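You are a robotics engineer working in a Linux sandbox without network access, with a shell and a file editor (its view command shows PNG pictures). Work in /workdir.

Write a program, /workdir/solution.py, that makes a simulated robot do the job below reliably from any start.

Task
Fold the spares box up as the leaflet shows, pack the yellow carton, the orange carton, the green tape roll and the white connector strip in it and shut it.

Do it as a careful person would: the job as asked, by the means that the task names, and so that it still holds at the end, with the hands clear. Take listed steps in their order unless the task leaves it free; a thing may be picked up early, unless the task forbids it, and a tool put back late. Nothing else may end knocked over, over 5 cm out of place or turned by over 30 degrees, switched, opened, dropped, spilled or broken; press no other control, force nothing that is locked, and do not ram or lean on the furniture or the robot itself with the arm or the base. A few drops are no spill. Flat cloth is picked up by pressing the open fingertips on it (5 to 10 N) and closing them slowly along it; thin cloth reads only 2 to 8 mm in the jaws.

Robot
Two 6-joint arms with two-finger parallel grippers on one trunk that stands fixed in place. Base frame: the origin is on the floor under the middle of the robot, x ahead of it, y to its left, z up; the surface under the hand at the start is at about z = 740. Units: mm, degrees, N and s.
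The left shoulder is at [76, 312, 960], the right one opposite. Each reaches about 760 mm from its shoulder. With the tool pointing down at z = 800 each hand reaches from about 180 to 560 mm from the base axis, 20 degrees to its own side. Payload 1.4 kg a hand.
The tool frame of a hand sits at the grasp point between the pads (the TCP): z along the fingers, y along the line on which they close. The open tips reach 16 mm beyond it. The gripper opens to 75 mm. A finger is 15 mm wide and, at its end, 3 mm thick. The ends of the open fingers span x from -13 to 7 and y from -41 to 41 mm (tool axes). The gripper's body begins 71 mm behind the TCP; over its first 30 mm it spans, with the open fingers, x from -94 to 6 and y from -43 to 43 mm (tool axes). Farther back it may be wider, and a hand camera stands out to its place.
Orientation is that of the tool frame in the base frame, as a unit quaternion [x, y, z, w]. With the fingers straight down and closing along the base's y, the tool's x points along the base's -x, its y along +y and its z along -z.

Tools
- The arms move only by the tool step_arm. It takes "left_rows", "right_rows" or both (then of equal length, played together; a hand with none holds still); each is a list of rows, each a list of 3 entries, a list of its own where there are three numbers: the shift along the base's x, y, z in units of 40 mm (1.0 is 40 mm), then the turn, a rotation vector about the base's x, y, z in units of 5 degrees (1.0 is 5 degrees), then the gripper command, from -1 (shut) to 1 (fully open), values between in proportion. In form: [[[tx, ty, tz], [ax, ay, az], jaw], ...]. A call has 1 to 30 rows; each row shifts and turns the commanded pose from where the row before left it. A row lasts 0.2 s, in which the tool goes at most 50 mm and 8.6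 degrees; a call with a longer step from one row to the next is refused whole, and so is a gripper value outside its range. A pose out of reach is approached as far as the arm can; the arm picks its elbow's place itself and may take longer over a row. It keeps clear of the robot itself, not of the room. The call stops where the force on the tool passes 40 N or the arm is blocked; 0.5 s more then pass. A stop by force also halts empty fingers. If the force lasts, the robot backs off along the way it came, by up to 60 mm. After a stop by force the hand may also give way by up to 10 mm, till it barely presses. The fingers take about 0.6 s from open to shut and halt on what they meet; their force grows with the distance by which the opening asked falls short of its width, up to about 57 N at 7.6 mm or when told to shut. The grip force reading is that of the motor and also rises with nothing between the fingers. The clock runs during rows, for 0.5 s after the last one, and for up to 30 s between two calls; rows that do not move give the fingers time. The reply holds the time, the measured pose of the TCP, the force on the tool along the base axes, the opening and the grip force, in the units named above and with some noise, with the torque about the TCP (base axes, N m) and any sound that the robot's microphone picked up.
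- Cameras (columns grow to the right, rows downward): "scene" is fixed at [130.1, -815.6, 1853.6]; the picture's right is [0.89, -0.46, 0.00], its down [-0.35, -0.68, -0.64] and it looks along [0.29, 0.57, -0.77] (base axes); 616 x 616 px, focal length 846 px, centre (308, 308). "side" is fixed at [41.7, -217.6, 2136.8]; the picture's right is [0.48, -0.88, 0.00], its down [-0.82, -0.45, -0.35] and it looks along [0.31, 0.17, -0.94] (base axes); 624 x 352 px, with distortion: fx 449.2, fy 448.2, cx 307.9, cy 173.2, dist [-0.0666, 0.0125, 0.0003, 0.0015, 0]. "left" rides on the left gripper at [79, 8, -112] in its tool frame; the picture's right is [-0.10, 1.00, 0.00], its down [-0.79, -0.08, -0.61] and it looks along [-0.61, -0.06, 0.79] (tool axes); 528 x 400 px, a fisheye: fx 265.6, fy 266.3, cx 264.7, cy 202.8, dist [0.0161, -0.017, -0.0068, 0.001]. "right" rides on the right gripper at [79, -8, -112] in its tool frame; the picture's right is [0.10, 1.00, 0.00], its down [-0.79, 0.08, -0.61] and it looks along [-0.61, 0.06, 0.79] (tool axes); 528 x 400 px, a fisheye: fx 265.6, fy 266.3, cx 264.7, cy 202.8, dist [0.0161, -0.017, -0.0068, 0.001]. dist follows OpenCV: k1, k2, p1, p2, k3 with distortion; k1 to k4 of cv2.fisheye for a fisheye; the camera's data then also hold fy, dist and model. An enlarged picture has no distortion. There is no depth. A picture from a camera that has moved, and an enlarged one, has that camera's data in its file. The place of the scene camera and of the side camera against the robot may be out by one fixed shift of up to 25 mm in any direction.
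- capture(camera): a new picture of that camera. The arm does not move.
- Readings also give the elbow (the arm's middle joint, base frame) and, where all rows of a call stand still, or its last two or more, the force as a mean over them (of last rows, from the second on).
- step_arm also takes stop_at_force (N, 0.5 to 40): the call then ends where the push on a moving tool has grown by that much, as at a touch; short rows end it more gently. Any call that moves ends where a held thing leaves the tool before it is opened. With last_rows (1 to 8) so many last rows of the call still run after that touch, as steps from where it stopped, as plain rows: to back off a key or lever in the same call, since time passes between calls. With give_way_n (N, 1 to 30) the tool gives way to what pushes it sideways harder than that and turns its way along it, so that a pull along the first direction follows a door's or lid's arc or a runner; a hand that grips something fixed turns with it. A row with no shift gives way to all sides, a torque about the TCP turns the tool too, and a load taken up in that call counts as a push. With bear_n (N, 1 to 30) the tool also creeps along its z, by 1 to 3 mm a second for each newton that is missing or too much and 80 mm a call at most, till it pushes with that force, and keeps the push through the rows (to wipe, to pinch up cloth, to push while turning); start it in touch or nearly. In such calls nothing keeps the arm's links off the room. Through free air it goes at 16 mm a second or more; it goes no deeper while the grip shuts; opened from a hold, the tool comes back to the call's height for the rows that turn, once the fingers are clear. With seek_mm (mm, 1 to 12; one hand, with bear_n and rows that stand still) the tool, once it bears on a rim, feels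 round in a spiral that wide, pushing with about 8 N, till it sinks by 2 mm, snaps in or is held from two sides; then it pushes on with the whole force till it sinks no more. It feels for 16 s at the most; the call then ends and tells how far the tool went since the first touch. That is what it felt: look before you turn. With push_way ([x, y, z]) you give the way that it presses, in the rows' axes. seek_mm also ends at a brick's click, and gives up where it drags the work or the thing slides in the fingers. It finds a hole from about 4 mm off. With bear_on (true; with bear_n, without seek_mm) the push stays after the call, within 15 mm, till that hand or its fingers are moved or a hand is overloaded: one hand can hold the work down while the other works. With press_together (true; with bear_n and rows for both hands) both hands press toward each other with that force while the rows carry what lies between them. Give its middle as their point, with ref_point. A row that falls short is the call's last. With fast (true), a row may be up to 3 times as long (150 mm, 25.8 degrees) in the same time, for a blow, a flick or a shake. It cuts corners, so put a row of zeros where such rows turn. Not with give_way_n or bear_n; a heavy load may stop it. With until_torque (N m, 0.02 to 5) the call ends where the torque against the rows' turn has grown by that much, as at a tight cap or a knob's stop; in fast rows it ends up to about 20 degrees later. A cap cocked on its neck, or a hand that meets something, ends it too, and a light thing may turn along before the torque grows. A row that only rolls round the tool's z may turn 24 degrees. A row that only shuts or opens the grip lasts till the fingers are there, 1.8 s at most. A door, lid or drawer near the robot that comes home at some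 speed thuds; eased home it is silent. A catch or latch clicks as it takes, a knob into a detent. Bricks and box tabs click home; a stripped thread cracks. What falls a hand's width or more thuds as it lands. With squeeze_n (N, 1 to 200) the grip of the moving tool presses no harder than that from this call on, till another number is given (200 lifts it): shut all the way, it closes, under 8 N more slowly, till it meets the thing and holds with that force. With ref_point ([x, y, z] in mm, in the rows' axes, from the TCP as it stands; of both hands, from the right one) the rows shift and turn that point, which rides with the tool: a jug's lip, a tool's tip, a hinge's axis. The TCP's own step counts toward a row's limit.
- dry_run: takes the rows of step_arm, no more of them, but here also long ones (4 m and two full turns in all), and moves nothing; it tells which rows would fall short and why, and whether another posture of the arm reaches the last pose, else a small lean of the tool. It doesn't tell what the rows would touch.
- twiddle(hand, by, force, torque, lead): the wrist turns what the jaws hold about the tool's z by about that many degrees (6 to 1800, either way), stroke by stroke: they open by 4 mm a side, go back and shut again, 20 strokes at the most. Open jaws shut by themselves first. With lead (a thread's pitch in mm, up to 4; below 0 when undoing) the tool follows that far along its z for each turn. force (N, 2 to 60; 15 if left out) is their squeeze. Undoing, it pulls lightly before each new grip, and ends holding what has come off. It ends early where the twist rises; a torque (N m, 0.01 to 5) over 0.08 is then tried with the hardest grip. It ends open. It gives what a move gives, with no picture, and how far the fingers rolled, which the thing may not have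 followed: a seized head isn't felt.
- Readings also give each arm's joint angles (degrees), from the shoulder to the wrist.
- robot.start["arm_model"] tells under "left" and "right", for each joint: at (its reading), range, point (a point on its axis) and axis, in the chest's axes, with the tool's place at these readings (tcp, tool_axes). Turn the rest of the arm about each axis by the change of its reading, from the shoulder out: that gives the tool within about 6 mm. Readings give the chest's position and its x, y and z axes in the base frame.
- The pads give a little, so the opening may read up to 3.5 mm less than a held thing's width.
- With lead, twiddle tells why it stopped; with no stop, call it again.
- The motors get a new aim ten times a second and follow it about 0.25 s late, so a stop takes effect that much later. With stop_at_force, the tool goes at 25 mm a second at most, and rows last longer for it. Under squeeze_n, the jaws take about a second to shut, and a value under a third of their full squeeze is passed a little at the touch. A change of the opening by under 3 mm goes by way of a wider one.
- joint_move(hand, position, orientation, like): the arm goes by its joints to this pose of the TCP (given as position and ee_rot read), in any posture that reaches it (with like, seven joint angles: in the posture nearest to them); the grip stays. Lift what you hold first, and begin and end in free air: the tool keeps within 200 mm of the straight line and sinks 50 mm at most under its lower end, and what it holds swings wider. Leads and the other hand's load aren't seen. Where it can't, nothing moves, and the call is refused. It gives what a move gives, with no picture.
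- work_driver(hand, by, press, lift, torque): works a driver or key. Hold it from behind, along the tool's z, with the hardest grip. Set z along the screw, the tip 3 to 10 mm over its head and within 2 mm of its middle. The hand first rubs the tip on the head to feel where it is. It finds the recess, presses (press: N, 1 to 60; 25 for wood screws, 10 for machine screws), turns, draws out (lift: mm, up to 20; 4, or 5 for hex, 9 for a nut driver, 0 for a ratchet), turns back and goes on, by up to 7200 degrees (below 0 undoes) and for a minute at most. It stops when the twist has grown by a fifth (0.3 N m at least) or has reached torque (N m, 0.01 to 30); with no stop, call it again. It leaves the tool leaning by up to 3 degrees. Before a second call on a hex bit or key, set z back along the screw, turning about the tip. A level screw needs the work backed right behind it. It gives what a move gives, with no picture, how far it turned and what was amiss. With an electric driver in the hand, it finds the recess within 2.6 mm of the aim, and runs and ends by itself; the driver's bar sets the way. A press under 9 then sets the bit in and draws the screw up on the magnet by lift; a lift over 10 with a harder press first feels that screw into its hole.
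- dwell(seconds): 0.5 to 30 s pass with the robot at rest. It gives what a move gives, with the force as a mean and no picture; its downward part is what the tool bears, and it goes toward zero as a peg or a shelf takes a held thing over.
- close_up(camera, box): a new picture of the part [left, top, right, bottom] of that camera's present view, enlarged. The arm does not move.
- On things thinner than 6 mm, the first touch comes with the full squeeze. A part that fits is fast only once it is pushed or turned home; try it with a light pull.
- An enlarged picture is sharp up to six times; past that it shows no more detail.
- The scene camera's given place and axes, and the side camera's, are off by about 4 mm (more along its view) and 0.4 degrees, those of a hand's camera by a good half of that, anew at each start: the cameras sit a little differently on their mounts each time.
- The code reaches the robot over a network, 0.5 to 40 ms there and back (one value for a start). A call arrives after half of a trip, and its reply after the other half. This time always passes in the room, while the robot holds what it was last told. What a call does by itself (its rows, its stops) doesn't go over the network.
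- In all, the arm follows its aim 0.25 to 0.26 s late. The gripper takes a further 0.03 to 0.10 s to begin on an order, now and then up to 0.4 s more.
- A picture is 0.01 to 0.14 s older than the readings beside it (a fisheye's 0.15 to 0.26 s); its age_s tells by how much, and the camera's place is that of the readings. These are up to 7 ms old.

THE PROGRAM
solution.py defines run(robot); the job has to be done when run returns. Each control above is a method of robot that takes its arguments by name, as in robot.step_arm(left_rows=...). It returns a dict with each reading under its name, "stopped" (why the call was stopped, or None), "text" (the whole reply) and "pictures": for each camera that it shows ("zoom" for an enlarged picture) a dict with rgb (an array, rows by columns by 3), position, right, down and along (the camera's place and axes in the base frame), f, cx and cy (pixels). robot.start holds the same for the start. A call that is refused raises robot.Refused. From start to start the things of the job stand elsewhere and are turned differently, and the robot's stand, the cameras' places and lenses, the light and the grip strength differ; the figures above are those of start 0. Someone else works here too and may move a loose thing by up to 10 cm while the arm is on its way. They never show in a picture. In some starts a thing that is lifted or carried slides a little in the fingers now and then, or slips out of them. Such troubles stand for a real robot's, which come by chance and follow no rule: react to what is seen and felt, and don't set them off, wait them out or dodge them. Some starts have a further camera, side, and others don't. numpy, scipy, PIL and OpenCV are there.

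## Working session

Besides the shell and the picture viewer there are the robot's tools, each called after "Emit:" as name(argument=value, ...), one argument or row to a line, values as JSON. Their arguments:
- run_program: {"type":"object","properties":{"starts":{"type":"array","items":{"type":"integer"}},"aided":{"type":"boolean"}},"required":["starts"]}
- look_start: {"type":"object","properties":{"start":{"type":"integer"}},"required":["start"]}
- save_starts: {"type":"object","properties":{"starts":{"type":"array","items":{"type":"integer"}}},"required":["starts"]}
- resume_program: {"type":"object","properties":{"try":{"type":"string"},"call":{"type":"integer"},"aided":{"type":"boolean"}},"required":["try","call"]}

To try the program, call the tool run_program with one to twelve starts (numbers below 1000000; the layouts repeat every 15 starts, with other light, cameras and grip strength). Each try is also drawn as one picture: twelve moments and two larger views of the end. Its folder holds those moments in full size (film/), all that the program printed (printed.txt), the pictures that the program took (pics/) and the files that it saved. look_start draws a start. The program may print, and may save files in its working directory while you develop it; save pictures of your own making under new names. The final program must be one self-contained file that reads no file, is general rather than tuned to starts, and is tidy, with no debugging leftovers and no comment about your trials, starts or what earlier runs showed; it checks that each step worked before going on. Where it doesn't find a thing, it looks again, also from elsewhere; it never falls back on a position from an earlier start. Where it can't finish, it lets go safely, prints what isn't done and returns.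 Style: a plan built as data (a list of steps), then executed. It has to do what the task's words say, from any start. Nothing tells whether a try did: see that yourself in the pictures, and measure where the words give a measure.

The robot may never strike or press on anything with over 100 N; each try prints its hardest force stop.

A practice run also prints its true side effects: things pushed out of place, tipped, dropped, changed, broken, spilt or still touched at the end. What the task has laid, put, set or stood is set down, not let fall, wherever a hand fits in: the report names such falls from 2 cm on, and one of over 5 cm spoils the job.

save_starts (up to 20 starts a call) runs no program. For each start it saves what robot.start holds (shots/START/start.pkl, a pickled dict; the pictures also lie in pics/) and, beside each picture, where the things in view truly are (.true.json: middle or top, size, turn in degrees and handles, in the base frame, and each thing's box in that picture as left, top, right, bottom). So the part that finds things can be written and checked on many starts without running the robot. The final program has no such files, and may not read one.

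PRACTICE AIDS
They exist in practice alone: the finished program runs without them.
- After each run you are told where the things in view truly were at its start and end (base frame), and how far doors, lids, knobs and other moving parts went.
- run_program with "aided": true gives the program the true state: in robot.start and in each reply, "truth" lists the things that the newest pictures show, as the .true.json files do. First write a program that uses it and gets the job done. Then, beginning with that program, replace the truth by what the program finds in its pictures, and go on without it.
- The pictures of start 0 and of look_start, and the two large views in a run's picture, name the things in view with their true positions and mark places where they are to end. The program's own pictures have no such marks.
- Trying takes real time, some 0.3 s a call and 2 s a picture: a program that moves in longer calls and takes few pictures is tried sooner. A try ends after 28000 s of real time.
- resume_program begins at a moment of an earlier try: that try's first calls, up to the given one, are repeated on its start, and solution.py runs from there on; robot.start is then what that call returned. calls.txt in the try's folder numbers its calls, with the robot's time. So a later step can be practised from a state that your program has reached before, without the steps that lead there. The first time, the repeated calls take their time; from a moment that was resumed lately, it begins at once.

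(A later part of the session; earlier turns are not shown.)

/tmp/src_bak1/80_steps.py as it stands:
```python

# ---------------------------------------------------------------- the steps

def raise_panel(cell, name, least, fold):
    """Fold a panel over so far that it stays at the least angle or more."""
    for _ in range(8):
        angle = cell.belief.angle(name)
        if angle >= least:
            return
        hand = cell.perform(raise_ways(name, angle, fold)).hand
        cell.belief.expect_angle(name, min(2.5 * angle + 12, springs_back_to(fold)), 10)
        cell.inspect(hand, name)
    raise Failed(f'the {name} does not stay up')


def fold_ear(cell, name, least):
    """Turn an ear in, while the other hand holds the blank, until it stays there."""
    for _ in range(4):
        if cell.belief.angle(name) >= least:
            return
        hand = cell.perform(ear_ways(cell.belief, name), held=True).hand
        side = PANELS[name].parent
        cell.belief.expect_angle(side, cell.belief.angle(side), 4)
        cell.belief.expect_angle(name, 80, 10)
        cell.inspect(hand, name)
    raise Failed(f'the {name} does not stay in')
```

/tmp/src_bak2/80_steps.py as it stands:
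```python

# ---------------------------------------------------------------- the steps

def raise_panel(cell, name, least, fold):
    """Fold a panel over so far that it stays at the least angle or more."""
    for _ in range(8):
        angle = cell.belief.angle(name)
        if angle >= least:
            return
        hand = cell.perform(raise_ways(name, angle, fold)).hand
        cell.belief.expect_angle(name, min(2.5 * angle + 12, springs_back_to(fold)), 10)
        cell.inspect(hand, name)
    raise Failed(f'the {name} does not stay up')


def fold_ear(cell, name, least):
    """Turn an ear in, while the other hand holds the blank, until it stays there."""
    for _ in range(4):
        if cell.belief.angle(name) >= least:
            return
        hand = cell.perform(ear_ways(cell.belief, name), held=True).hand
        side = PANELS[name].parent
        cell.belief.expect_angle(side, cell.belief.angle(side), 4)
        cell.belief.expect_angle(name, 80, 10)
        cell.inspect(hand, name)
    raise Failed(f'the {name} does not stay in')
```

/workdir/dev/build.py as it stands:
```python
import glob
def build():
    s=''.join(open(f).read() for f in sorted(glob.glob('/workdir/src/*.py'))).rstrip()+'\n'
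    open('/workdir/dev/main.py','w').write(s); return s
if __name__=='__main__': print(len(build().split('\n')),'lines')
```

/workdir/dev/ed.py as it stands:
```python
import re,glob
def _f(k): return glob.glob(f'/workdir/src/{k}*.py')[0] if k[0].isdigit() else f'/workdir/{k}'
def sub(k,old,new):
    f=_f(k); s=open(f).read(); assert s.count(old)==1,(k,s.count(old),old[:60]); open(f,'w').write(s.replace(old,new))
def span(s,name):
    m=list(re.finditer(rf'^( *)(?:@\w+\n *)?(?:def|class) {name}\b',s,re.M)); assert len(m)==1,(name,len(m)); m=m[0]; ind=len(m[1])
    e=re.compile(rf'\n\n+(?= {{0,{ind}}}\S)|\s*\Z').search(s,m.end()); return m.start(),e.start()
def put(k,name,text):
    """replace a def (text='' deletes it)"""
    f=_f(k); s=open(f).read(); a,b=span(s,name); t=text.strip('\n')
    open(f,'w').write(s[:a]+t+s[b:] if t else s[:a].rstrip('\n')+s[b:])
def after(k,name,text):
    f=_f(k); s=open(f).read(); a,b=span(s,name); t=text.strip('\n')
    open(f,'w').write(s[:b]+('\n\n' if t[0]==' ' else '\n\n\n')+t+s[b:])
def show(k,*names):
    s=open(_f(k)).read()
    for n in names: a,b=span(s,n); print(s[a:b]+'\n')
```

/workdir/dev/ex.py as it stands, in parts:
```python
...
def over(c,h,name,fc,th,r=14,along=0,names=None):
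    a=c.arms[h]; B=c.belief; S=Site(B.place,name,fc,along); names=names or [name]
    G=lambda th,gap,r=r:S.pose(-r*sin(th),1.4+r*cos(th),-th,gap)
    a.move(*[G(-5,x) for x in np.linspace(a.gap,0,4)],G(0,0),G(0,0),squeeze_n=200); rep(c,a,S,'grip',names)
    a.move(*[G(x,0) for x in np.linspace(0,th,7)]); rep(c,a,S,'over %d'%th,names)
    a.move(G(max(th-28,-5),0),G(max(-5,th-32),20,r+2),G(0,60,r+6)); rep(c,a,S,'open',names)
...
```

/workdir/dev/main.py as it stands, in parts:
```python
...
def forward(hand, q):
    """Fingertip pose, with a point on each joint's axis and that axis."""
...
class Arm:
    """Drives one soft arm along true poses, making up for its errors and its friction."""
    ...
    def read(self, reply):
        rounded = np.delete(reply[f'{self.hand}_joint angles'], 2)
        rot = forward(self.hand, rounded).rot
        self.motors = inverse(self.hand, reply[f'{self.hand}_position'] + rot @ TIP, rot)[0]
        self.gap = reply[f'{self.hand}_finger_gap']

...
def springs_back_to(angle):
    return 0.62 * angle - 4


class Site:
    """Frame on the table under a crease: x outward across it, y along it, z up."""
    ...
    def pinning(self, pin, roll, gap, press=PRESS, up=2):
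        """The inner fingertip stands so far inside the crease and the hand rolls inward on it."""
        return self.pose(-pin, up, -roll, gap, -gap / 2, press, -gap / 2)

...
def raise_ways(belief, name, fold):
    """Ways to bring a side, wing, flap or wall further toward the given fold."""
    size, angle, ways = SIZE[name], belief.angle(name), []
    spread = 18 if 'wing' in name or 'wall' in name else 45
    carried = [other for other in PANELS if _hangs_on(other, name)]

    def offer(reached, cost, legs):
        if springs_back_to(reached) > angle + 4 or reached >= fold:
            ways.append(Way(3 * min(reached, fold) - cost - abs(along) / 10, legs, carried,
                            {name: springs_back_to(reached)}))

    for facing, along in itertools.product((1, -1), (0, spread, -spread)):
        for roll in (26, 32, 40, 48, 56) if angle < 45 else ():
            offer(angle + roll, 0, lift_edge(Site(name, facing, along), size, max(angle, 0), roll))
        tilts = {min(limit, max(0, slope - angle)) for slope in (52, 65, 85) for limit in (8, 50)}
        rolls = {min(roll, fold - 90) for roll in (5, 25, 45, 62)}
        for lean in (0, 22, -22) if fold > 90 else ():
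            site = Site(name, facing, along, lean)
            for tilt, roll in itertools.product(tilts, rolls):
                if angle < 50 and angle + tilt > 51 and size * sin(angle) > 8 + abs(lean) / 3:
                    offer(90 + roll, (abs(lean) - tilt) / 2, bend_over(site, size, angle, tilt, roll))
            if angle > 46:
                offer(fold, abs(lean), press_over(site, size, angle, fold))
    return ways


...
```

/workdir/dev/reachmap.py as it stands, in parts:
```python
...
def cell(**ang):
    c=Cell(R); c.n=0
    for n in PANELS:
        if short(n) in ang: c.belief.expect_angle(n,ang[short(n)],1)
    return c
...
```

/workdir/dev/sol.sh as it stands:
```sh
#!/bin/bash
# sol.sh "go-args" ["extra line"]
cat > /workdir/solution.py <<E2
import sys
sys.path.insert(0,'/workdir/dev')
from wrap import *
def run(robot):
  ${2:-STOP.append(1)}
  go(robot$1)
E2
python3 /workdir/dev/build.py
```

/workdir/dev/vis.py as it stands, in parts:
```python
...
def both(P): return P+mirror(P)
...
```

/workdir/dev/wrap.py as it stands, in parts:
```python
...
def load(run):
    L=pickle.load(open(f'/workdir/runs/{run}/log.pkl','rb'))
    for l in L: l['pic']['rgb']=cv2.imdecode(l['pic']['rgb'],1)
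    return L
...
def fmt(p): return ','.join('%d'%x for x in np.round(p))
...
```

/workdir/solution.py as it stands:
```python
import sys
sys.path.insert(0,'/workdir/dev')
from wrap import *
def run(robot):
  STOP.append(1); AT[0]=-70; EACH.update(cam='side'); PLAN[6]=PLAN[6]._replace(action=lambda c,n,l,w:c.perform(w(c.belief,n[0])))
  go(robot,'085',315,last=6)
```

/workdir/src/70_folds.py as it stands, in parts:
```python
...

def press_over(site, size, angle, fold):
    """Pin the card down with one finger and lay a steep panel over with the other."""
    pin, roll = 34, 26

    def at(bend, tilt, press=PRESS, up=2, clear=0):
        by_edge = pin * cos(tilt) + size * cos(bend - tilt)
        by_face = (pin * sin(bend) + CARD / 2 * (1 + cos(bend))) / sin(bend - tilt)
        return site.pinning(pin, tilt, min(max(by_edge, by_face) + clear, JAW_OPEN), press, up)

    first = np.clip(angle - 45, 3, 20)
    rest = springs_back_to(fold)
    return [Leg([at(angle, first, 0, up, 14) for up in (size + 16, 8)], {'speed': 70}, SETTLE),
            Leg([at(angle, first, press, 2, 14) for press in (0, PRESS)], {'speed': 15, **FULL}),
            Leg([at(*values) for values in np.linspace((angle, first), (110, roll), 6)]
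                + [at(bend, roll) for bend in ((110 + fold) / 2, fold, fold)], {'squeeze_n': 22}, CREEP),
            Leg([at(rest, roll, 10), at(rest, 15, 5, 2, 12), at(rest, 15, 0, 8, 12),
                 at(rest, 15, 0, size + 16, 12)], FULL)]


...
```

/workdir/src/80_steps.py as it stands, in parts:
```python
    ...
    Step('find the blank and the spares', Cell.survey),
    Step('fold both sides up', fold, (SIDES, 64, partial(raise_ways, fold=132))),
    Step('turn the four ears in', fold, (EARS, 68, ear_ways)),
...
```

Emit:
resume_program(
  try="085_start0",
  call=315,
  aided=true,
)

```text
start 0: the program ran to its end; ended at 796 s after 45 calls; force stops 0; side effects: sb box front is still touched; sb box inner is still touched; sb box lid is still touched; picture: runs/092_start0/film.png
truly, at the start (base frame, mm): spares box middle [489.0, -187.0, 741.0], turned 19.0 degrees; yellow carton middle [335.0, 202.0, 749.0], turned -115.0 degrees; spares box inside top [488.0, -185.0, 743.0], turned 19.0 degrees; orange carton middle [475.0, 176.0, 749.0], turned -90.0 degrees; green tape roll middle [645.0, 43.0, 749.0], turned 128.0 degrees; white connector strip middle [571.0, 167.0, 748.0], turned -160.0 degrees; ring burr middle [355.0, 540.0, 752.0], turned -90.0 degrees; spares box left back ear middle [350.0, -124.0, 741.0], turned to 0.0 degrees (shut 90.0, open 0.0); brass thumb nut middle [355.0, 465.0, 747.0], turned -90.0 degrees; spares box left lid wing middle [325.0, -22.0, 741.0], turned to 0.0 degrees (shut 90.0, open 0.0); coffee grinder middle [495.0, 465.0, 808.0], turned -90.0 degrees; spares box left side middle [384.0, -223.0, 741.0], turned to 0.0 degrees (shut 90.0, open 0.0); rusty burr middle [355.0,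 375.0, 755.0], turned -90.0 degrees; spares box back wall middle [454.0, -87.0, 741.0], turned to -0.0 degrees (shut 90.0, open 0.0); spares box lid middle [421.0, 8.0, 741.0], turned to 0.0 degrees (shut 90.0, open 0.0); hopper lid middle [470.0, 625.0, 754.0], turned -90.0 degrees
truly, at the end (base frame, mm): spares box middle [416.0, -194.0, 741.0], turned 18.0 degrees; yellow carton middle [335.0, 202.0, 749.0], turned -115.0 degrees; spares box inside top [415.0, -193.0, 743.0], turned 18.0 degrees; orange carton middle [475.0, 176.0, 749.0], turned -90.0 degrees; green tape roll middle [645.0, 43.0, 749.0], turned 128.0 degrees; white connector strip middle [571.0, 167.0, 748.0], turned -160.0 degrees; spares box left front ear middle [374.0, -273.0, 767.0], turned to 122.2 degrees (shut 90.0, open 0.0); spares box lid flap middle [325.0, 94.0, 742.0], turned to 0.3 degrees (shut 90.0, open 0.0); spares box lid middle [354.0, 2.0, 741.0], turned to -0.1 degrees (shut 90.0, open 0.0); spares box wall top middle [439.0, -268.0, 792.0], turned to 49.2 degrees (shut 90.0, open 0.0); spares box inner wall middle [431.0, -243.0, 791.0], turned to 46.7 degrees (shut 90.0, open 0.0); spares box front wall middle [440.0, -271.0, 766.0], turned to 91.8 degrees (shut 90.0, open 0.0); spares box left side middle [332.0, -221.0, 766.0], turned to 85.7 degrees (shut 90.0, open 0.0); spares box left lid wing middle [257.0, -25.0, 741.0], turned to 0.1 degrees (shut 90.0, open 0.0); spares box right lid wing middle [449.0, 36.0, 742.0], turned to 0.3 degrees (shut 90.0, open 0.0); spares box right front ear middle [496.0, -233.0, 767.0], turned to 126.1 degrees (shut 90.0, open 0.0)
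truly, parts that move: spares box left back ear turns from 90 (shut) to 0 (open) degrees: 0 at the start, 0 to 0 on the way, 0 at the end; spares box left lid wing turns from 90 (shut) to 0 (open) degrees: 0 at the start, 0 to 0.1 on the way, 0.1 at the end; spares box left side turns from 90 (shut) to 0 (open) degrees: 0 at the start, 0 to 85.7 on the way, 85.7 at the end; spares box back wall turns from 90 (shut) to 0 (open) degrees: -0 at the start, -0 to -0 on the way, -0 at the end; spares box lid turns from 90 (shut) to 0 (open) degrees: 0 at the start, -0.1 to 0 on the way, -0.1 at the end; spares box lid flap turns from 90 (shut) to 0 (open) degrees: 0.3 at the start, 0.3 to 0.3 on the way, 0.3 at the end; spares box inner wall turns from 90 (shut) to 0 (open) degrees: 17.4 at the start, 17.4 to 46.7 on the way, 46.7 at the end; spares box wall top turns from 90 (shut) to 0 (open) degrees: 38.3 at the start, 38.3 to 50 on the way, 49.2 at the end
[r fw m-8 held] 319 @-106,88 g68/0 d-3,2,-4 F0,0,0 fw56 wt38 iw17 lfe83 rfe83
324 @-95,83 g68/0 d-2,0,-3 F0,0,0 fw60 wt39 iw21 lfe83 rfe83 ls70
326 @-86,83 g68/0 d0,-1,-2 F0,0,1 fw65 wt39 iw21 lfe83 rfe83 ls70
328 @-77,82 g68/0 d0,0,-1 F0,0,2 fw72 wt39 iw21 lfe83 rfe83 ls70
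330 @-69,80 g68/0 d0,0,-1 F0,0,2 fw77 wt40 iw21 lfe86 rfe87 ls70
332 @-68,76 g68/0 d-1,1,2 F0,0,2 fw77 wt40 iw24 lfe87 rfe88 ls70
334 @-68,72 g68/0 d-1,2,3 F0,0,1 fw76 wt42 iw28 lfe88 rfe90 ls71
336 @-68,68 g68/0 d-1,4,3 F0,0,-1 fw77 wt44 iw32 lfe92 rfe93 ls71
338 @-67,64 g68/1 d-1,5,4 F0,-1,-3 fw79 wt44 iw34 lfe96 rfe97 ls72
340 @-67,60 g68/2 d-1,9,4 F0,-1,-5 fw83 wt44 iw36 lfe102 rfe104 ls73
342 @-66,56 g68/2 d-2,11,5 F0,-2,-7 fw86 wt44 iw37 lfe108 rfe110 ls75
344 @-65,52 g68/3 d-2,13,5 F0,-3,-9 fw90 wt44 iw39 lfe114 rfe116 ls77
346 @-65,48 g69/4 d-2,16,5 F0,-5,-11 fw93 wt44 iw40 lfe119 rfe121 ls79
348 @-65,44 g69/5 d-2,14,5 F0,-6,-13 fw93 wt47 iw44 lfe122 rfe126 ls83
350 @-62,40 g65/5 d-2,12,8 F0,-7,-13 fw93 wt48 iw44 lfe122 rfe126 ls84
352 @-60,37 g59/4 d-2,11,10 F0,-7,-14 fw92 wt48 iw45 lfe122 rfe126 ls84
354 @-58,34 g54/4 d-3,10,12 F0,-6,-15 fw92 wt49 iw45 lfe122 rfe126 ls85
356 @-56,31 g49/3 d-3,9,15 F0,-4,-16 fw92 wt50 iw45 lfe122 rfe126 ls85
358 @-54,28 g43/2 d-3,7,18 F0,-3,-16 fw92 wt50 iw45 lfe122 rfe126 ls86
360 @-52,25 g39/12 d-4,5,20 F0,-2,-17 fw92 wt49 iw47 lfe122 rfe126 ls86
360   r  
FAILED at 360 the card does not give way
```

```bash
cd /workdir/dev && python3 - <<'EOF'
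import pickle,glob
for r in ('064','065','066','067','068'):
  for f in glob.glob(f'/workdir/runs/{r}*/log.pkl'):
    try: L=pickle.load(open(f,'rb'))
    except Exception as e: print(f,e); continue
    for l in L[-3:]:
        print(r,l['n'],{k:round(v['now']) for k,v in l['truth'].items() if 'now' in v and abs(v['now'])>3})
EOF
cat ../runs/068_start14/solution.py; tail -3 ../runs/065_start14/printed.txt | cut -c1-900; tail -3 ../runs/064_start14/printed.txt | cut -c1-900
```

```text
064 255 {'inner wall': 24, 'wall top': 37, 'front wall': 46, 'left back ear': 83, 'left front ear': 84}
064 291 {'left back ear': 83, 'right back ear': 79, 'inner wall': 61, 'left side': 79, 'right side': 80}
065 255 {'wall top': 37, 'inner wall': 24, 'front wall': 46, 'left front ear': 84, 'left back ear': 83}
065 292 {'left back ear': 83, 'right back ear': 79, 'inner wall': 70, 'left side': 78, 'right side': 80}
066 255 {'inner wall': 24, 'wall top': 37, 'front wall': 46, 'left back ear': 83, 'right back ear': 79}
066 288 {'left back ear': 83, 'right back ear': 79, 'inner wall': 27, 'left side': 78, 'right side': 80}
067 255 {'inner wall': 24, 'wall top': 37, 'front wall': 46, 'left back ear': 83, 'right back ear': 79}
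067 288 {'left back ear': 83, 'right back ear': 79, 'inner wall': 55, 'left side': 78, 'right side': 80}
068 255 {'inner wall': 24, 'wall top': 37, 'left front ear': 84, 'left back ear': 83, 'front wall': 46}
068 308 {'left back ear': 83, 'wall top': 78, 'right back ear': 79, 'inner wall': 101, 'left side': 89}
import sys
sys.path.insert(0,'/workdir/dev')
from wrap import *
def run(robot):
  c=begin(robot,'063_start14',253); B=c.belief; cheat()
  try:
    VERB[:]=[70,'left']
    c.perform(inner_wall_ways(B),True); print(c.clicks)
    c.inspect('right'); ckpt(c)
  finally: end()
0
292 seen 466,-271,-11 /465,-267,-11 t0 l=0/0 [173. 226.]
CK 292 
0
291 seen 466,-272,-11 /465,-268,-11 t0 l=0/0 [174. 242.]
CK 291 
```

```bash
cd /workdir/runs; grep -H -o "[lr]s=[0-9]*/[0-9]*" 0[45]*/printed.txt 06[0-3]*/printed.txt | awk -F: '{a[$1]=a[$1]" "$2} END{for(k in a) print k,a[k]}' | sort | cut -c1-200; cat 085_start0/printed.txt | head -34 | cut -c1-170
```

```text
040_start14/printed.txt  ls=65/66 ls=81/80 ls=80/80 ls=105/80
041_start14/printed.txt  ls=80/79 rs=23/5 ls=80/79
043_start14/printed.txt  rs=20/0 ls=21/21
045_start14/printed.txt  ls=28/27
046_start14/printed.txt  ls=12/11 ls=33/33 ls=65/66 ls=79/81 rs=6/0 rs=4/0 rs=2/0
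050_start14/printed.txt  rs=18/20 rs=30/28 rs=33/25 rs=34/26 rs=34/32 rs=39/36 rs=64/63 rs=70/69 rs=70/69 rs=70/70
051_start14/printed.txt  ls=21/20 ls=62/63 ls=75/77 rs=30/31 rs=58/59 rs=79/80 rs=79/80 ls=76/77
   NOFIT 23 [ 63. 341.]
   NOFIT 25 [ 23. 227.]
   NOFIT 11 [ 55.  312.5]
   NOFIT 13 [ 71.5 339.5]
   NOFIT 21 [ 16. 346.]
   NOFIT 19 [ 22.  381.5]
   NOFIT 9 [ 45. 303.]
   NOFIT 4 [0. 0.]
   NOFIT 7 [ 27. 223.]
   NOFIT 4 [0. 0.]
26 survey 483,-186,19 /489,-187,19 t0 l=0/? [153.5 231.5]
{'y': '329,201,66', 'o': '468,175,91', 'g': '638,41,194', 'w': '564,168,20'}
CK 26 step 0
[r ls m96] 41   r g44 ls35 43 seen 489,-182,20 /493,-184,19 t0 ls=7/14 [231.5 269. ]
[r ls m118] 57   r g43 ls48 59 seen 500,-175,21 /504,-178,20 t0 ls=21/25 [228.  263.5]
[r ls m370]    !! 67 row 6 (right): force 40 N  
71   r g2 ls113 74 seen 487,-177,22 /492,-180,22 t0 ls=67/66 [184.5 209.5]
[r ls m405] 88   r g26 ls118 90 seen 487,-178,22 /490,-180,22 t0 ls=68/69 [195.5 274. ]
[r ls m405] 101   r g26 ls122 103 seen 483,-179,21 /488,-180,22 t0 ls=72/72 [189. 231.]
[r slide 443,-178,21 m19] 110   r  112 seen 449,-178,22 /453,-181,22 t0 l=0/? [182.  221.5]
[r rs m167]    !! 114  ['right hand out of reach, approached as far as the arm can: row 3 (row 3: joint 4 at its end (1 is at the shoulder); short by 18.0 mm and 3.0 degr
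   !! 116 row 2 (right): force 40 N  
   !! 122 row 3 (right): force 40 N  
130   r g44 rs60 133 seen 456,-177,23 /457,-179,23 t0 rs=33/30 [214.5 295. ]
[r slide 435,-176,23 m19] 138   r  140 seen 436,-178,22 /439,-181,22 t0 l=0/? [181. 215.]
[r rs m268] 155   r g28 rs110 157 seen 444,-176,23 /447,-178,23 t0 rs=60/60 [189.5 301.5]
[r rs m405] 166   r g26 rs119 168 seen 444,-176,23 /447,-179,23 t0 rs=69/70 [187.  215.5]
[r rs m405] 180   r g26 rs121 182 seen 444,-176,23 /447,-179,23 t0 rs=70/71 [191.  215.5]
CK 182 step 1
[r lfe m-41 held] 192   r g2 lfe140 194 seen 443,-178,23 /447,-179,23 t0 lfe=84/83 [248. 281.]
[r lbe m-41 held] 207   r g2 lbe140 209 seen 445,-180,23 /447,-182,23 t0 lbe=85/83 [310.  342.5]
[r rbe m-46 held] 216   r g2 rbe136 218 seen 448,-178,24 /451,-181,24 t0 rbe=80/81 [215.  244.5]
[r rfe m-46 held] 225   r g2 rfe140 227 seen 453,-182,24 /454,-181,24 t0 rfe=83/83 [234.  262.5]
CK 227 step 2
```

```bash
cd /workdir/runs; cut -c1-260 046_start14/printed.txt | head -12; echo; cut -c1-260 050_start14/printed.txt | tail -12; echo; cut -c1-260 051_start14/printed.txt; cat 086_start0/solution.py; ls 086_start0 | head -50 | tr '\n' ' '; python3 - <<'EOF'
s=open('/tmp/src_bak1/70_folds.py').read()
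a=s.index('def press_over'); b=s.index('\ndef ',a+5); print(s[a:b])
EOF
```

```text
10 init 444,-263,-15 /443,-263,-14 t0  [288. 301.]
CK 10 
   !! 18 stopped in row 20 (right hand): the held thing left the tool; the commanded pose is now the measured one 
21   r g74 ls0 | g43 ls11 | g60 ls11
23 seen 442,-264,-15 /442,-264,-14 t0 ls=12/11 [224. 227.]
   !! 33 stopped in row 1 (right hand): the held thing left the tool; the commanded pose is now the measured one 
34   r g75 ls11 | g51 ls62 | g75 ls33
36 seen 451,-266,-14 /452,-267,-13 t0 ls=33/33 [202. 215.]
46   r g75 ls33 | g38 ls102 | g18 ls115 | g75 ls66
48 seen 451,-267,-14 /453,-267,-13 t0 ls=65/66 [185. 204.]
59   r g75 ls66 | g40 ls122 | g28 ls137 | g75 ls81
61 seen 450,-267,-14 /452,-267,-13 t0 ls=79/81 [162. 174.]

232 seen 344,-220,-21 /334,-217,-21 t0 rs=70/70 [157. 237.]
Traceback (most recent call last):
  File "solution.py", line 8, in run
    raise_panel(c,'right side',74); main.CREEP=30
    ~~~~~~~~~~~^^^^^^^^^^^^^^^^^^^
  File "/workdir/dev/main.py", line 1142, in raise_panel
    raise Failed(f'the {name} does not stay up')
main.Failed: the right side does not stay up

   !! 17 row 13 (right): force 40 N  
25   r g51 ls0 | g44 ls44 | g62 ls20
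27 seen 445,-264,-15 /446,-263,-13 t0 ls=21/20 [210. 226.]
36   r g9 ls30 | g7 ls107 | g40 ls63
38 seen 451,-266,-13 /446,-266,-13 t0 ls=62/63 [198. 221.]
47   r g2 ls65 | g2 ls130 | g40 ls77
49 seen 441,-266,-13 /440,-266,-12 t0 ls=75/77 [181. 201.]
CK 49 
63   r g51 rs0 | g44 rs59 | g62 rs31
65 seen 441,-264,-12 /439,-264,-12 t0 rs=30/31 [154. 199.]
79   r g44 rs34 | g29 rs105 | g62 rs59
81 seen 441,-262,-14 /439,-263,-14 t0 rs=58/59 [158. 203.]
92   r g3 rs90 | g3 rs135 | g40 rs80
94 seen 449,-263,-15 /444,-264,-14 t0 rs=79/80 [178. 253.]
CK 94 
104   r g39(-6,-1,-6) lfe-0 ls77 | g2(1,1,-4) lfe68 ls88 | g2(-4,0,-5) lfe140 ls87 | g40(3,0,0) lfe84 ls77
108 seen 446,-267,-15 /444,-264,-14 t0 lfe=79/84 [182. 227.]
CK 108 
115   r g40(-1,-3,-2) rfe-1 rs80 | g2(-3,-1,-4) rfe68 rs88 | g2(-5,3,-3) rfe140 rs88 | g40(-1,-2,-1) rfe83 rs80
117 seen 450,-267,-15 /446,-266,-14 t0 rfe=89/83 [151. 203.]
CK 117 
131   r g40(-2,-5,-3) lbe0 ls77 | g2(-4,-4,-6) lbe68 ls88 | g2(-4,-2,-5) lbe140 ls88 | g40(0,0,-1) lbe84 ls78
139 seen 449,-266,-14 /448,-267,-13 t0 lbe=85/84 [152. 188.]
CK 139 
154   r g40(-2,-2,-1) rbe-1 rs80 | g2(5,0,-6) rbe79 rs88 | g2(2,1,-7) rbe134 rs87 | g40(-1,-1,-1) rbe80 rs80
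162 seen 456,-269,-13 /454,-269,-12 t0 rbe=80/80 [181. 198.]
CK 162 
162  456,-269,-13 /454,-269,-12 t0 rs=79/80 rfe=89/83 rbe=80/80 ls=76/77 lfe=79/? lbe=84/83 [181. 198.]
import sys
sys.path.insert(0,'/workdir/dev')
from wrap import *
def run(robot):
  STOP.append(1); AT[0]=-70
  go(robot,'085',182,first=1,verb={6:[110,'side']},last=6)
calls.txt ck.pkl film film.png log.pkl pics printed.txt solution.py v0184_r.jpg v0199_r.jpg v0201_r.jpg v0218_r.jpg v0220_r.jpg v0232_r.jpg v0234_r.jpg v0250_r.jpg v0252_r.jpg v0264_r.jpg v0266_r.jpg v0278_r.jpg v0280_r.jpg v0292_r.jpg v0294_r.jpg v0306_r.jpg v0308_r.jpg v0320_r.jpg v0322_r.jpg v0336_r.jpg def press_over(site, size, angle, fold):
    """Pin the card down with one finger and lay a steep panel over with the other."""
    pin, roll = 34, 26

    def at(bend, tilt, press=PRESS, up=2, clear=0):
        by_edge = pin * cos(tilt) + size * cos(bend - tilt)
        by_face = (pin * sin(bend) + CARD / 2 * (1 + cos(bend))) / sin(bend - tilt)
        return site.pinning(pin, tilt, min(max(by_edge, by_face) + clear, JAW_OPEN), press, up)

    first = np.clip(angle - 45, 3, 20)
    rest = springs_back_to(fold)
    return [Leg([at(angle, first, 0, up, 14) for up in (size + 16, 8)], {'speed': 70}, SETTLE),
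            Leg([at(angle, first, press, 2, 14) for press in (0, PRESS)], {'speed': 15, **FULL}),
            Leg([at(*values) for values in np.linspace((angle, first), (110, roll), 6)]
                + [at(bend, roll) for bend in ((110 + fold) / 2, fold, fold)], {'squeeze_n': 22}, CREEP),
            Leg([at(rest, roll, 10), at(rest, 15, 5, 2, 12), at(rest, 15, 0, 8, 12),
                 at(rest, 15, 0, size + 16, 12)], FULL)]
```

```bash
cd /workdir/dev && python3 - <<'EOF'
from ed import *
put('70','press_over','''
def press_over(site, size, angle, fold, roll):
    """Pin the card down with one finger and lay a steep panel over with the other.

    The pin stands as far in as the jaws allow, since that gives the other finger its lever.
    """
    first, rest = 4, springs_back_to(fold)
    pin = JAW_OPEN - 11 - size * cos(min(angle, 75) - first)

    def at(bend, tilt, press=PRESS, up=2, clear=0):
        by_edge = pin * cos(tilt) + size * cos(bend - tilt)
        by_face = (pin * sin(bend) + CARD / 2 * (1 + cos(bend))) / sin(bend - tilt)
        pose = site.pinning(pin, tilt, min(max(by_edge, by_face) + clear, JAW_OPEN), press, up)
        return pose._replace(force=pose.force - site.axes[:, 0] * np.interp(bend, (105, 125), (0, 4)))

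    return [Leg([at(angle, first, 0, up, 14) for up in (size + 16, 8)], {'speed': 70}, SETTLE),
            Leg([at(angle, first, press, 2, 14) for press in (0, PRESS)], {'speed': 15, **FULL}),
            Leg([at(*values) for values in np.linspace((angle, first), (80 + roll, roll), 6)]
                + [at(bend, roll) for bend in (*np.linspace(80 + roll, fold, 4)[1:], fold)],
                {'squeeze_n': 22}, CREEP),
            Leg([at(rest + 15, roll, 10), at(rest, 10, 5, 2, 12), at(rest, 10, 0, 8, 12),
                 at(rest, 10, 0, size + 16, 12)], FULL)]
''')
sub('70','''            if angle > 46:
                offer(fold, abs(lean), press_over(site, size, angle, fold))
''','''            for roll in {min(roll, fold - 80) for roll in (26, 36)} if angle > 46 else ():
                offer(fold, abs(lean) + 36 - roll, press_over(site, size, angle, fold, roll))
''')
import re
s=open('/workdir/src/80_steps.py').read(); print(re.search(r".*fold both.*",s)[0])
sub('80',"(SIDES, 64, partial(raise_ways, fold=132))","(SIDES, 79, partial(raise_ways, fold=150))")
EOF
./sol.sh ",'085',182,first=1,verb={1:[1]},last=5"; python3 mock.py 0 | tail -3
```

```text
    Step('fold both sides up', fold, (SIDES, 64, partial(raise_ways, fold=132))),
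1921 lines
L0 [r rs m450] [r ls m440] |1 0s| [r lfe m-41 held] [r lbe m-41 held] [r rbe m-46 held] [r rfe m-46 held] |2 1s| [r iw m118] |3 0s| [r slide 423,-146,14 m20] [r fw m50 held] |4 0s| [r iw m55 held] |5 0s| END
```

Emit:
resume_program(
  try="085_start0",
  call=182,
  aided=true,
)

```text
start 0: the program ran to its end; ended at 446 s after 23 calls; force stops 0; side effects: sb box is still touched; sb box right side is still touched; picture: runs/093_start0/film.png
truly, at the start (base frame, mm): spares box middle [489.0, -187.0, 741.0], turned 19.0 degrees; yellow carton middle [335.0, 202.0, 749.0], turned -115.0 degrees; spares box inside top [488.0, -185.0, 743.0], turned 19.0 degrees; orange carton middle [475.0, 176.0, 749.0], turned -90.0 degrees; green tape roll middle [645.0, 43.0, 749.0], turned 128.0 degrees; white connector strip middle [571.0, 167.0, 748.0], turned -160.0 degrees; ring burr middle [355.0, 540.0, 752.0], turned -90.0 degrees; spares box left back ear middle [350.0, -124.0, 741.0], turned to 0.0 degrees (shut 90.0, open 0.0); brass thumb nut middle [355.0, 465.0, 747.0], turned -90.0 degrees; spares box left lid wing middle [325.0, -22.0, 741.0], turned to 0.0 degrees (shut 90.0, open 0.0); coffee grinder middle [495.0, 465.0, 808.0], turned -90.0 degrees; spares box left side middle [384.0, -223.0, 741.0], turned to 0.0 degrees (shut 90.0, open 0.0); rusty burr middle [355.0, 375.0, 755.0], turned -90.0 degrees; spares box back wall middle [454.0, -87.0, 741.0], turned to -0.0 degrees (shut 90.0, open 0.0); spares box lid middle [421.0, 8.0, 741.0], turned to 0.0 degrees (shut 90.0, open 0.0); hopper lid middle [470.0, 625.0, 754.0], turned -90.0 degrees
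truly, at the end (base frame, mm): spares box middle [434.0, -183.0, 741.0], turned 22.0 degrees; yellow carton middle [335.0, 202.0, 749.0], turned -115.0 degrees; spares box inside top [433.0, -181.0, 743.0], turned 22.0 degrees; orange carton middle [475.0, 176.0, 749.0], turned -90.0 degrees; green tape roll middle [645.0, 43.0, 749.0], turned 128.0 degrees; white connector strip middle [571.0, 167.0, 748.0], turned -160.0 degrees; spares box right side middle [502.0, -156.0, 762.0], turned to 122.7 degrees (shut 90.0, open 0.0); spares box right back ear middle [463.0, -58.0, 762.0], turned to -0.1 degrees (shut 90.0, open 0.0); spares box right front ear middle [543.0, -255.0, 762.0], turned to -0.1 degrees (shut 90.0, open 0.0); spares box back wall middle [395.0, -85.0, 741.0], turned to 0.0 degrees (shut 90.0, open 0.0); spares box front wall middle [474.0, -281.0, 742.0], turned to 0.1 degrees (shut 90.0, open 0.0); spares box wall top middle [484.0, -306.0, 742.0], turned to -0.1 degrees (shut 90.0, open 0.0); spares box left side middle [347.0, -218.0, 764.0], turned to 71.2 degrees (shut 90.0, open 0.0); spares box inner wall middle [494.0, -331.0, 742.0], turned to -0.1 degrees (shut 90.0, open 0.0); spares box left back ear middle [308.0, -121.0, 764.0], turned to 0.3 degrees (shut 90.0, open 0.0); spares box left front ear middle [387.0, -318.0, 764.0], turned to 0.2 degrees (shut 90.0, open 0.0)
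truly, parts that move: spares box left back ear turns from 90 (shut) to 0 (open) degrees: 0 at the start, 0 to 0.3 on the way, 0.3 at the end; spares box left lid wing turns from 90 (shut) to 0 (open) degrees: 0 at the start, 0 to 0 on the way, 0 at the end; spares box left side turns from 90 (shut) to 0 (open) degrees: 0 at the start, 0 to 71.3 on the way, 71.2 at the end; spares box back wall turns from 90 (shut) to 0 (open) degrees: -0 at the start, -0 to 0.1 on the way, 0 at the end; spares box lid turns from 90 (shut) to 0 (open) degrees: 0 at the start, 0 to 0 on the way, 0 at the end; spares box right side turns from 90 (shut) to 0 (open) degrees: 70.9 at the start, 70.9 to 134.1 on the way, 122.7 at the end; spares box front wall turns from 90 (shut) to 0 (open) degrees: 0.3 at the start, 0.1 to 0.4 on the way, 0.1 at the end; spares box right back ear turns from 90 (shut) to 0 (open) degrees: 1 at the start, -0.1 to 1 on the way, -0.1 at the end
[r rs m450]    !! 192 row 7 (right): the arm was blocked (hand on something outside) 
   !! 194 row 2 (right): the arm was blocked (hand on something outside) 
   !! 196 row 3 (right): the arm was blocked (hand on something outside) 
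   !! 199 row 3 (right): the arm was blocked (hand on something outside) 
   !! 202 row 3 (right): the arm was blocked (hand on something outside) 
   !! 205 row 2 (right): the arm was blocked (hand on something outside) 
205   r g75/0N(-3,-1,0) rs71

FAILED at 205 the right hand met too much force
```

```bash
cd /workdir/dev && python3 - <<'EOF'
s=open('wrap.py').read()
s+='''
_rs=Arm.restart
def rs(a,gap):
    if hasattr(a,'aim') and not MOCK and a.cell.holder!=a.hand and abs(a.aim-a.motors).max()>2.5: print('      lag',a.hand[0],fmt(a.aim-a.motors),'mm',fmt(forward(a.hand,a.aim).tip-forward(a.hand,a.motors).tip),'q',fmt(a.motors),'g%.0f/%.0f'%(a.gap,gap))
    _rs(a,gap)
Arm.restart=rs
'''
open('wrap.py','w').write(s)
EOF
tail -18 ../runs/093_start0/calls.txt | cut -c1-250
```

```text
188 422.9 s step_arm
189 424.8 s step_arm
190 426.5 s step_arm
191 428.0 s step_arm
192 430.4 s step_arm
193 431.6 s step_arm
194 433.0 s step_arm
195 434.1 s step_arm
196 435.7 s step_arm
197 436.6 s step_arm
198 437.8 s step_arm
199 439.4 s step_arm
200 440.3 s step_arm
201 441.4 s step_arm
202 443.0 s step_arm
203 444.1 s step_arm
204 445.1 s step_arm
205 446.5 s step_arm
```

Emit:
resume_program(
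  try="085_start0",
  call=182,
  aided=true,
)

```text
start 0: the program ran to its end; ended at 446 s after 22 calls; force stops 0; side effects: sb box is still touched; sb box right side is still touched; picture: runs/094_start0/film.png
truly, at the start (base frame, mm): spares box middle [489.0, -187.0, 741.0], turned 19.0 degrees; yellow carton middle [335.0, 202.0, 749.0], turned -115.0 degrees; spares box inside top [488.0, -185.0, 743.0], turned 19.0 degrees; orange carton middle [475.0, 176.0, 749.0], turned -90.0 degrees; green tape roll middle [645.0, 43.0, 749.0], turned 128.0 degrees; white connector strip middle [571.0, 167.0, 748.0], turned -160.0 degrees; ring burr middle [355.0, 540.0, 752.0], turned -90.0 degrees; spares box left back ear middle [350.0, -124.0, 741.0], turned to 0.0 degrees (shut 90.0, open 0.0); brass thumb nut middle [355.0, 465.0, 747.0], turned -90.0 degrees; spares box left lid wing middle [325.0, -22.0, 741.0], turned to 0.0 degrees (shut 90.0, open 0.0); coffee grinder middle [495.0, 465.0, 808.0], turned -90.0 degrees; spares box left side middle [384.0, -223.0, 741.0], turned to 0.0 degrees (shut 90.0, open 0.0); rusty burr middle [355.0, 375.0, 755.0], turned -90.0 degrees; spares box back wall middle [454.0, -87.0, 741.0], turned to -0.0 degrees (shut 90.0, open 0.0); spares box lid middle [421.0, 8.0, 741.0], turned to 0.0 degrees (shut 90.0, open 0.0); hopper lid middle [470.0, 625.0, 754.0], turned -90.0 degrees
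truly, at the end (base frame, mm): spares box middle [433.0, -184.0, 741.0], turned 22.0 degrees; yellow carton middle [335.0, 202.0, 749.0], turned -115.0 degrees; spares box inside top [432.0, -182.0, 743.0], turned 22.0 degrees; orange carton middle [475.0, 176.0, 749.0], turned -90.0 degrees; green tape roll middle [645.0, 43.0, 749.0], turned 128.0 degrees; white connector strip middle [571.0, 167.0, 748.0], turned -160.0 degrees; spares box right side middle [501.0, -157.0, 762.0], turned to 122.3 degrees (shut 90.0, open 0.0); spares box right back ear middle [463.0, -59.0, 762.0], turned to -1.1 degrees (shut 90.0, open 0.0); spares box right front ear middle [541.0, -256.0, 762.0], turned to -1.1 degrees (shut 90.0, open 0.0); spares box back wall middle [394.0, -86.0, 741.0], turned to 0.0 degrees (shut 90.0, open 0.0); spares box front wall middle [472.0, -282.0, 742.0], turned to 0.1 degrees (shut 90.0, open 0.0); spares box wall top middle [482.0, -308.0, 742.0], turned to -0.1 degrees (shut 90.0, open 0.0); spares box left side middle [345.0, -219.0, 764.0], turned to 71.2 degrees (shut 90.0, open 0.0); spares box inner wall middle [492.0, -333.0, 742.0], turned to -0.1 degrees (shut 90.0, open 0.0); spares box left back ear middle [306.0, -121.0, 764.0], turned to 0.3 degrees (shut 90.0, open 0.0); spares box left front ear middle [385.0, -319.0, 764.0], turned to 0.2 degrees (shut 90.0, open 0.0)
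truly, parts that move: spares box left back ear turns from 90 (shut) to 0 (open) degrees: 0 at the start, 0 to 0.3 on the way, 0.3 at the end; spares box left lid wing turns from 90 (shut) to 0 (open) degrees: 0 at the start, 0 to 0 on the way, 0 at the end; spares box left side turns from 90 (shut) to 0 (open) degrees: 0 at the start, 0 to 71.3 on the way, 71.2 at the end; spares box back wall turns from 90 (shut) to 0 (open) degrees: -0 at the start, -0 to 0.1 on the way, 0 at the end; spares box lid turns from 90 (shut) to 0 (open) degrees: 0 at the start, 0 to 0 on the way, 0 at the end; spares box right side turns from 90 (shut) to 0 (open) degrees: 70.9 at the start, 70.9 to 134.9 on the way, 122.3 at the end; spares box front wall turns from 90 (shut) to 0 (open) degrees: 0.3 at the start, 0.1 to 0.4 on the way, 0.1 at the end; spares box right back ear turns from 90 (shut) to 0 (open) degrees: 1 at the start, -1.1 to 1 on the way, -1.1 at the end
[r rs m450]    !! 192 row 7 (right): the held thing left the tool 
      lag r -1,8,6,20,6,-4 mm -156,-48,-100 q 10,38,124,-20,81,75 g28/25
   !! 194 row 3 (right): the arm was blocked (hand on something outside) 
      lag r 0,2,3,13,5,-2 mm -77,-26,-55 q 10,38,124,-20,81,77 g25/25
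   !! 196 row 3 (right): the arm was blocked 
      lag r -1,2,3,13,5,-4 mm -79,-33,-58 q 10,38,124,-21,81,77 g15/25
   !! 198 row 3 (right): the arm was blocked (hand on something outside) 
      lag r -1,2,3,12,4,-3 mm -73,-30,-53 q 10,38,124,-19,82,76 g24/25
   !! 201 row 3 (right): the arm was blocked (hand on something outside) 
      lag r 0,3,3,15,6,-2 mm -93,-33,-66 q 10,38,123,-17,82,77 g24/25
   !! 204 row 3 (right): the arm was blocked (hand on something outside) 
      lag r -1,3,5,13,6,-4 mm -97,-40,-69 q 10,38,124,-19,82,76 g25/25
204   r g75/0N(-4,0,-2) rs71

FAILED at 204 the right hand met too much force
```

```bash
cd /workdir/dev && cp -r ../src /tmp/src_bak3 && python3 - <<'EOF'
from ed import *
put('70','press_over','''
def press_over(site, size, angle, fold, slope):
    """Bear down on a steep panel's edge with a slanting face of the shut fingers and lay it over.

    The push stays so steep that the card's friction on the table holds the blank.
    """
    upright, corner = (np.interp(abs(site.facing), (1, 1.5, 2), values) for values in ((82, 53, 45), (3, 8, 10)))
    rest = springs_back_to(fold)

    def at(bend, press=0, above=0):
        slant = min(slope, 180 - bend)
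        pose = site.pose(size * cos(bend) + 15 * cos(slant) + corner + above / 3,
                         size * sin(bend) - 15 * sin(slant) + CARD + above, slope - upright, 0, 0, press)
        return pose._replace(force=pose.force - site.axes[:, 0] * press / 5)

    return [Leg([at(angle, 0, above) for above in (35, 12)], {'speed': 70}, SETTLE),
            Leg([at(bend, np.interp(bend, (65, 90), (1, 5))) for bend in np.linspace(angle, fold, 12)],
                {'speed': 30, **FULL}, CREEP),
            Leg([at(bend) for bend in np.linspace(fold, rest, 5)] + [at(rest, 0, 35)], {'speed': 60})]
''')
sub('70','''            for roll in {min(roll, fold - 80) for roll in (26, 36)} if angle > 46 else ():
                offer(fold, abs(lean) + 36 - roll, press_over(site, size, angle, fold, roll))
''','''    for facing, along, lean, slope in itertools.product((2, 1.5, -1.5, 1, -1), (0, spread, -spread), (0, 22, -22),
                                                        (30, 42) if angle > 46 else ()):
        offer(fold, abs(lean) + slope - 30, press_over(Site(name, facing, along, lean), size, angle, fold, slope))
''')
EOF
./sol.sh ",'085',182,first=1,last=5" "STOP.append(1)"; python3 mock.py 0 | tail -3
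```

```text
1919 lines
L0 [r ls m450] [r rs m450] |1 0s| [r lfe m-41 held] [r lbe m-41 held] [r rbe m-46 held] [r rfe m-46 held] |2 1s| [r iw m118] |3 0s| [r slide 423,-146,14 m20] [r fw m50 held] |4 0s| [r iw m55 held] |5 0s| END
```

Emit:
resume_program(
  try="085_start0",
  call=182,
  aided=true,
)

```text
start 0: the program ran to its end; ended at 728 s after 107 calls; force stops 0; side effects: sb box lid is still touched; sb box right dust is still touched; picture: runs/095_start0/film.png
truly, at the start (base frame, mm): spares box middle [489.0, -187.0, 741.0], turned 19.0 degrees; yellow carton middle [335.0, 202.0, 749.0], turned -115.0 degrees; spares box inside top [488.0, -185.0, 743.0], turned 19.0 degrees; orange carton middle [475.0, 176.0, 749.0], turned -90.0 degrees; green tape roll middle [645.0, 43.0, 749.0], turned 128.0 degrees; white connector strip middle [571.0, 167.0, 748.0], turned -160.0 degrees; ring burr middle [355.0, 540.0, 752.0], turned -90.0 degrees; spares box left back ear middle [350.0, -124.0, 741.0], turned to 0.0 degrees (shut 90.0, open 0.0); brass thumb nut middle [355.0, 465.0, 747.0], turned -90.0 degrees; spares box left lid wing middle [325.0, -22.0, 741.0], turned to 0.0 degrees (shut 90.0, open 0.0); coffee grinder middle [495.0, 465.0, 808.0], turned -90.0 degrees; spares box left side middle [384.0, -223.0, 741.0], turned to 0.0 degrees (shut 90.0, open 0.0); rusty burr middle [355.0, 375.0, 755.0], turned -90.0 degrees; spares box back wall middle [454.0, -87.0, 741.0], turned to -0.0 degrees (shut 90.0, open 0.0); spares box lid middle [421.0, 8.0, 741.0], turned to 0.0 degrees (shut 90.0, open 0.0); hopper lid middle [470.0, 625.0, 754.0], turned -90.0 degrees
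truly, at the end (base frame, mm): spares box middle [286.0, -160.0, 746.0], turned 8.0 degrees; yellow carton middle [334.0, 203.0, 749.0], turned -118.0 degrees; spares box inside top [285.0, -158.0, 747.0], turned 8.0 degrees; orange carton middle [475.0, 185.0, 749.0], turned -92.0 degrees; green tape roll middle [645.0, 43.0, 749.0], turned 128.0 degrees; white connector strip middle [571.0, 167.0, 748.0], turned -160.0 degrees; spares box lid middle [268.0, 45.0, 733.0], turned to 0.1 degrees (shut 90.0, open 0.0); spares box left lid wing middle [187.0, 37.0, 674.0], turned to 0.8 degrees (shut 90.0, open 0.0); spares box lid flap middle [260.0, 140.0, 727.0], turned to 0.2 degrees (shut 90.0, open 0.0); spares box back wall middle [277.0, -55.0, 740.0], turned to -0.1 degrees (shut 90.0, open 0.0); spares box right lid wing middle [349.0, 59.0, 791.0], turned to -3.5 degrees (shut 90.0, open 0.0); spares box left back ear middle [191.0, -65.0, 706.0], turned to -0.6 degrees (shut 90.0, open 0.0); spares box right back ear middle [336.0, -46.0, 812.0], turned to -1.3 degrees (shut 90.0, open 0.0); spares box right side middle [345.0, -150.0, 819.0], turned to 80.0 degrees (shut 90.0, open 0.0); spares box right front ear middle [353.0, -257.0, 825.0], turned to 1.2 degrees (shut 90.0, open 0.0); spares box left side middle [200.0, -170.0, 713.0], turned to 83.7 degrees (shut 90.0, open 0.0)
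truly, parts that move: spares box left back ear turns from 90 (shut) to 0 (open) degrees: 0 at the start, -13.7 to 0.3 on the way, -0.6 at the end; spares box left lid wing turns from 90 (shut) to 0 (open) degrees: 0 at the start, 0 to 1 on the way, 0.8 at the end; spares box left side turns from 90 (shut) to 0 (open) degrees: 0 at the start, 0 to 142.6 on the way, 83.7 at the end; spares box back wall turns from 90 (shut) to 0 (open) degrees: -0 at the start, -1.2 to 3.1 on the way, -0.1 at the end; spares box lid turns from 90 (shut) to 0 (open) degrees: 0 at the start, -0.3 to 0.1 on the way, 0.1 at the end; spares box right side turns from 90 (shut) to 0 (open) degrees: 70.9 at the start, 16.9 to 134.1 on the way, 80 at the end; spares box front wall turns from 90 (shut) to 0 (open) degrees: 0.3 at the start, -0 to 1.3 on the way, 0.2 at the end; spares box right back ear turns from 90 (shut) to 0 (open) degrees: 1 at the start, -1.3 to 1.1 on the way, -1.3 at the end
[r ls m450] 191   r g0 ls28 T8    NOFIT 193 [  6.  295.5]
   NOFIT 193 [ 34.5 269.5]
   NOFIT 195 [  1.  312.5]
   NOFIT 195 [ 24.5 317. ]
   NOFIT 197 [  3.  278.5]
197 seen 515,-119,35 /522,-119,35 t3 ls=39/46 [249.  330.5]
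[r rs m450] 206   r g0 rs21 T9    NOFIT 208 [  1.  175.5]
208 seen 420,-149,25 /422,-156,25 t0 rs=39/39 [156.5 176.5]
[l ls m396] 219   l g3 ls132 221 seen 419,-150,25 /423,-148,25 t0 ls=78/79 [197.5 220. ]
[r ls m450] 231   r g0 ls143 233 seen 419,-147,24 /423,-148,25 t0 ls=88/85 [231.5 287. ]
[r rs m284] 247   r g26 rs119 249 seen 428,-142,25 /434,-144,25 t0 rs=67/68 [177.  294.5]
[r rs m450] 259   r g0 rs17 T10    NOFIT 261 [  1. 212.]
261 seen 325,-156,14 /328,-163,14 t0 rs=34/35 [165.5 205. ]
[r rs m414] 271   r g3 rs134 273 seen 326,-158,15 /332,-162,15 t0 rs=79/80 [168.5 195. ]
CK 273 step 1
[r rfe m-41 held]    NOFIT 279 [ 10.5 208.5]
   NOFIT 281 [  3.5 259. ]
   NOFIT 281 [  7.5 275.5]
   NOFIT 283 [  3.5 294. ]
   NOFIT 283 [ 18.5 245.5]
   NOFIT 285 [  9.  289.5]
   NOFIT 285 [  9.5 297. ]
   NOFIT 287 [  8. 272.]
   NOFIT 287 [ 27.  246.5]
   NOFIT 289 [  0.5 310.5]
   NOFIT 289 [ 14.5 215.5]

FAILED at 289 the box is not to be seen
```

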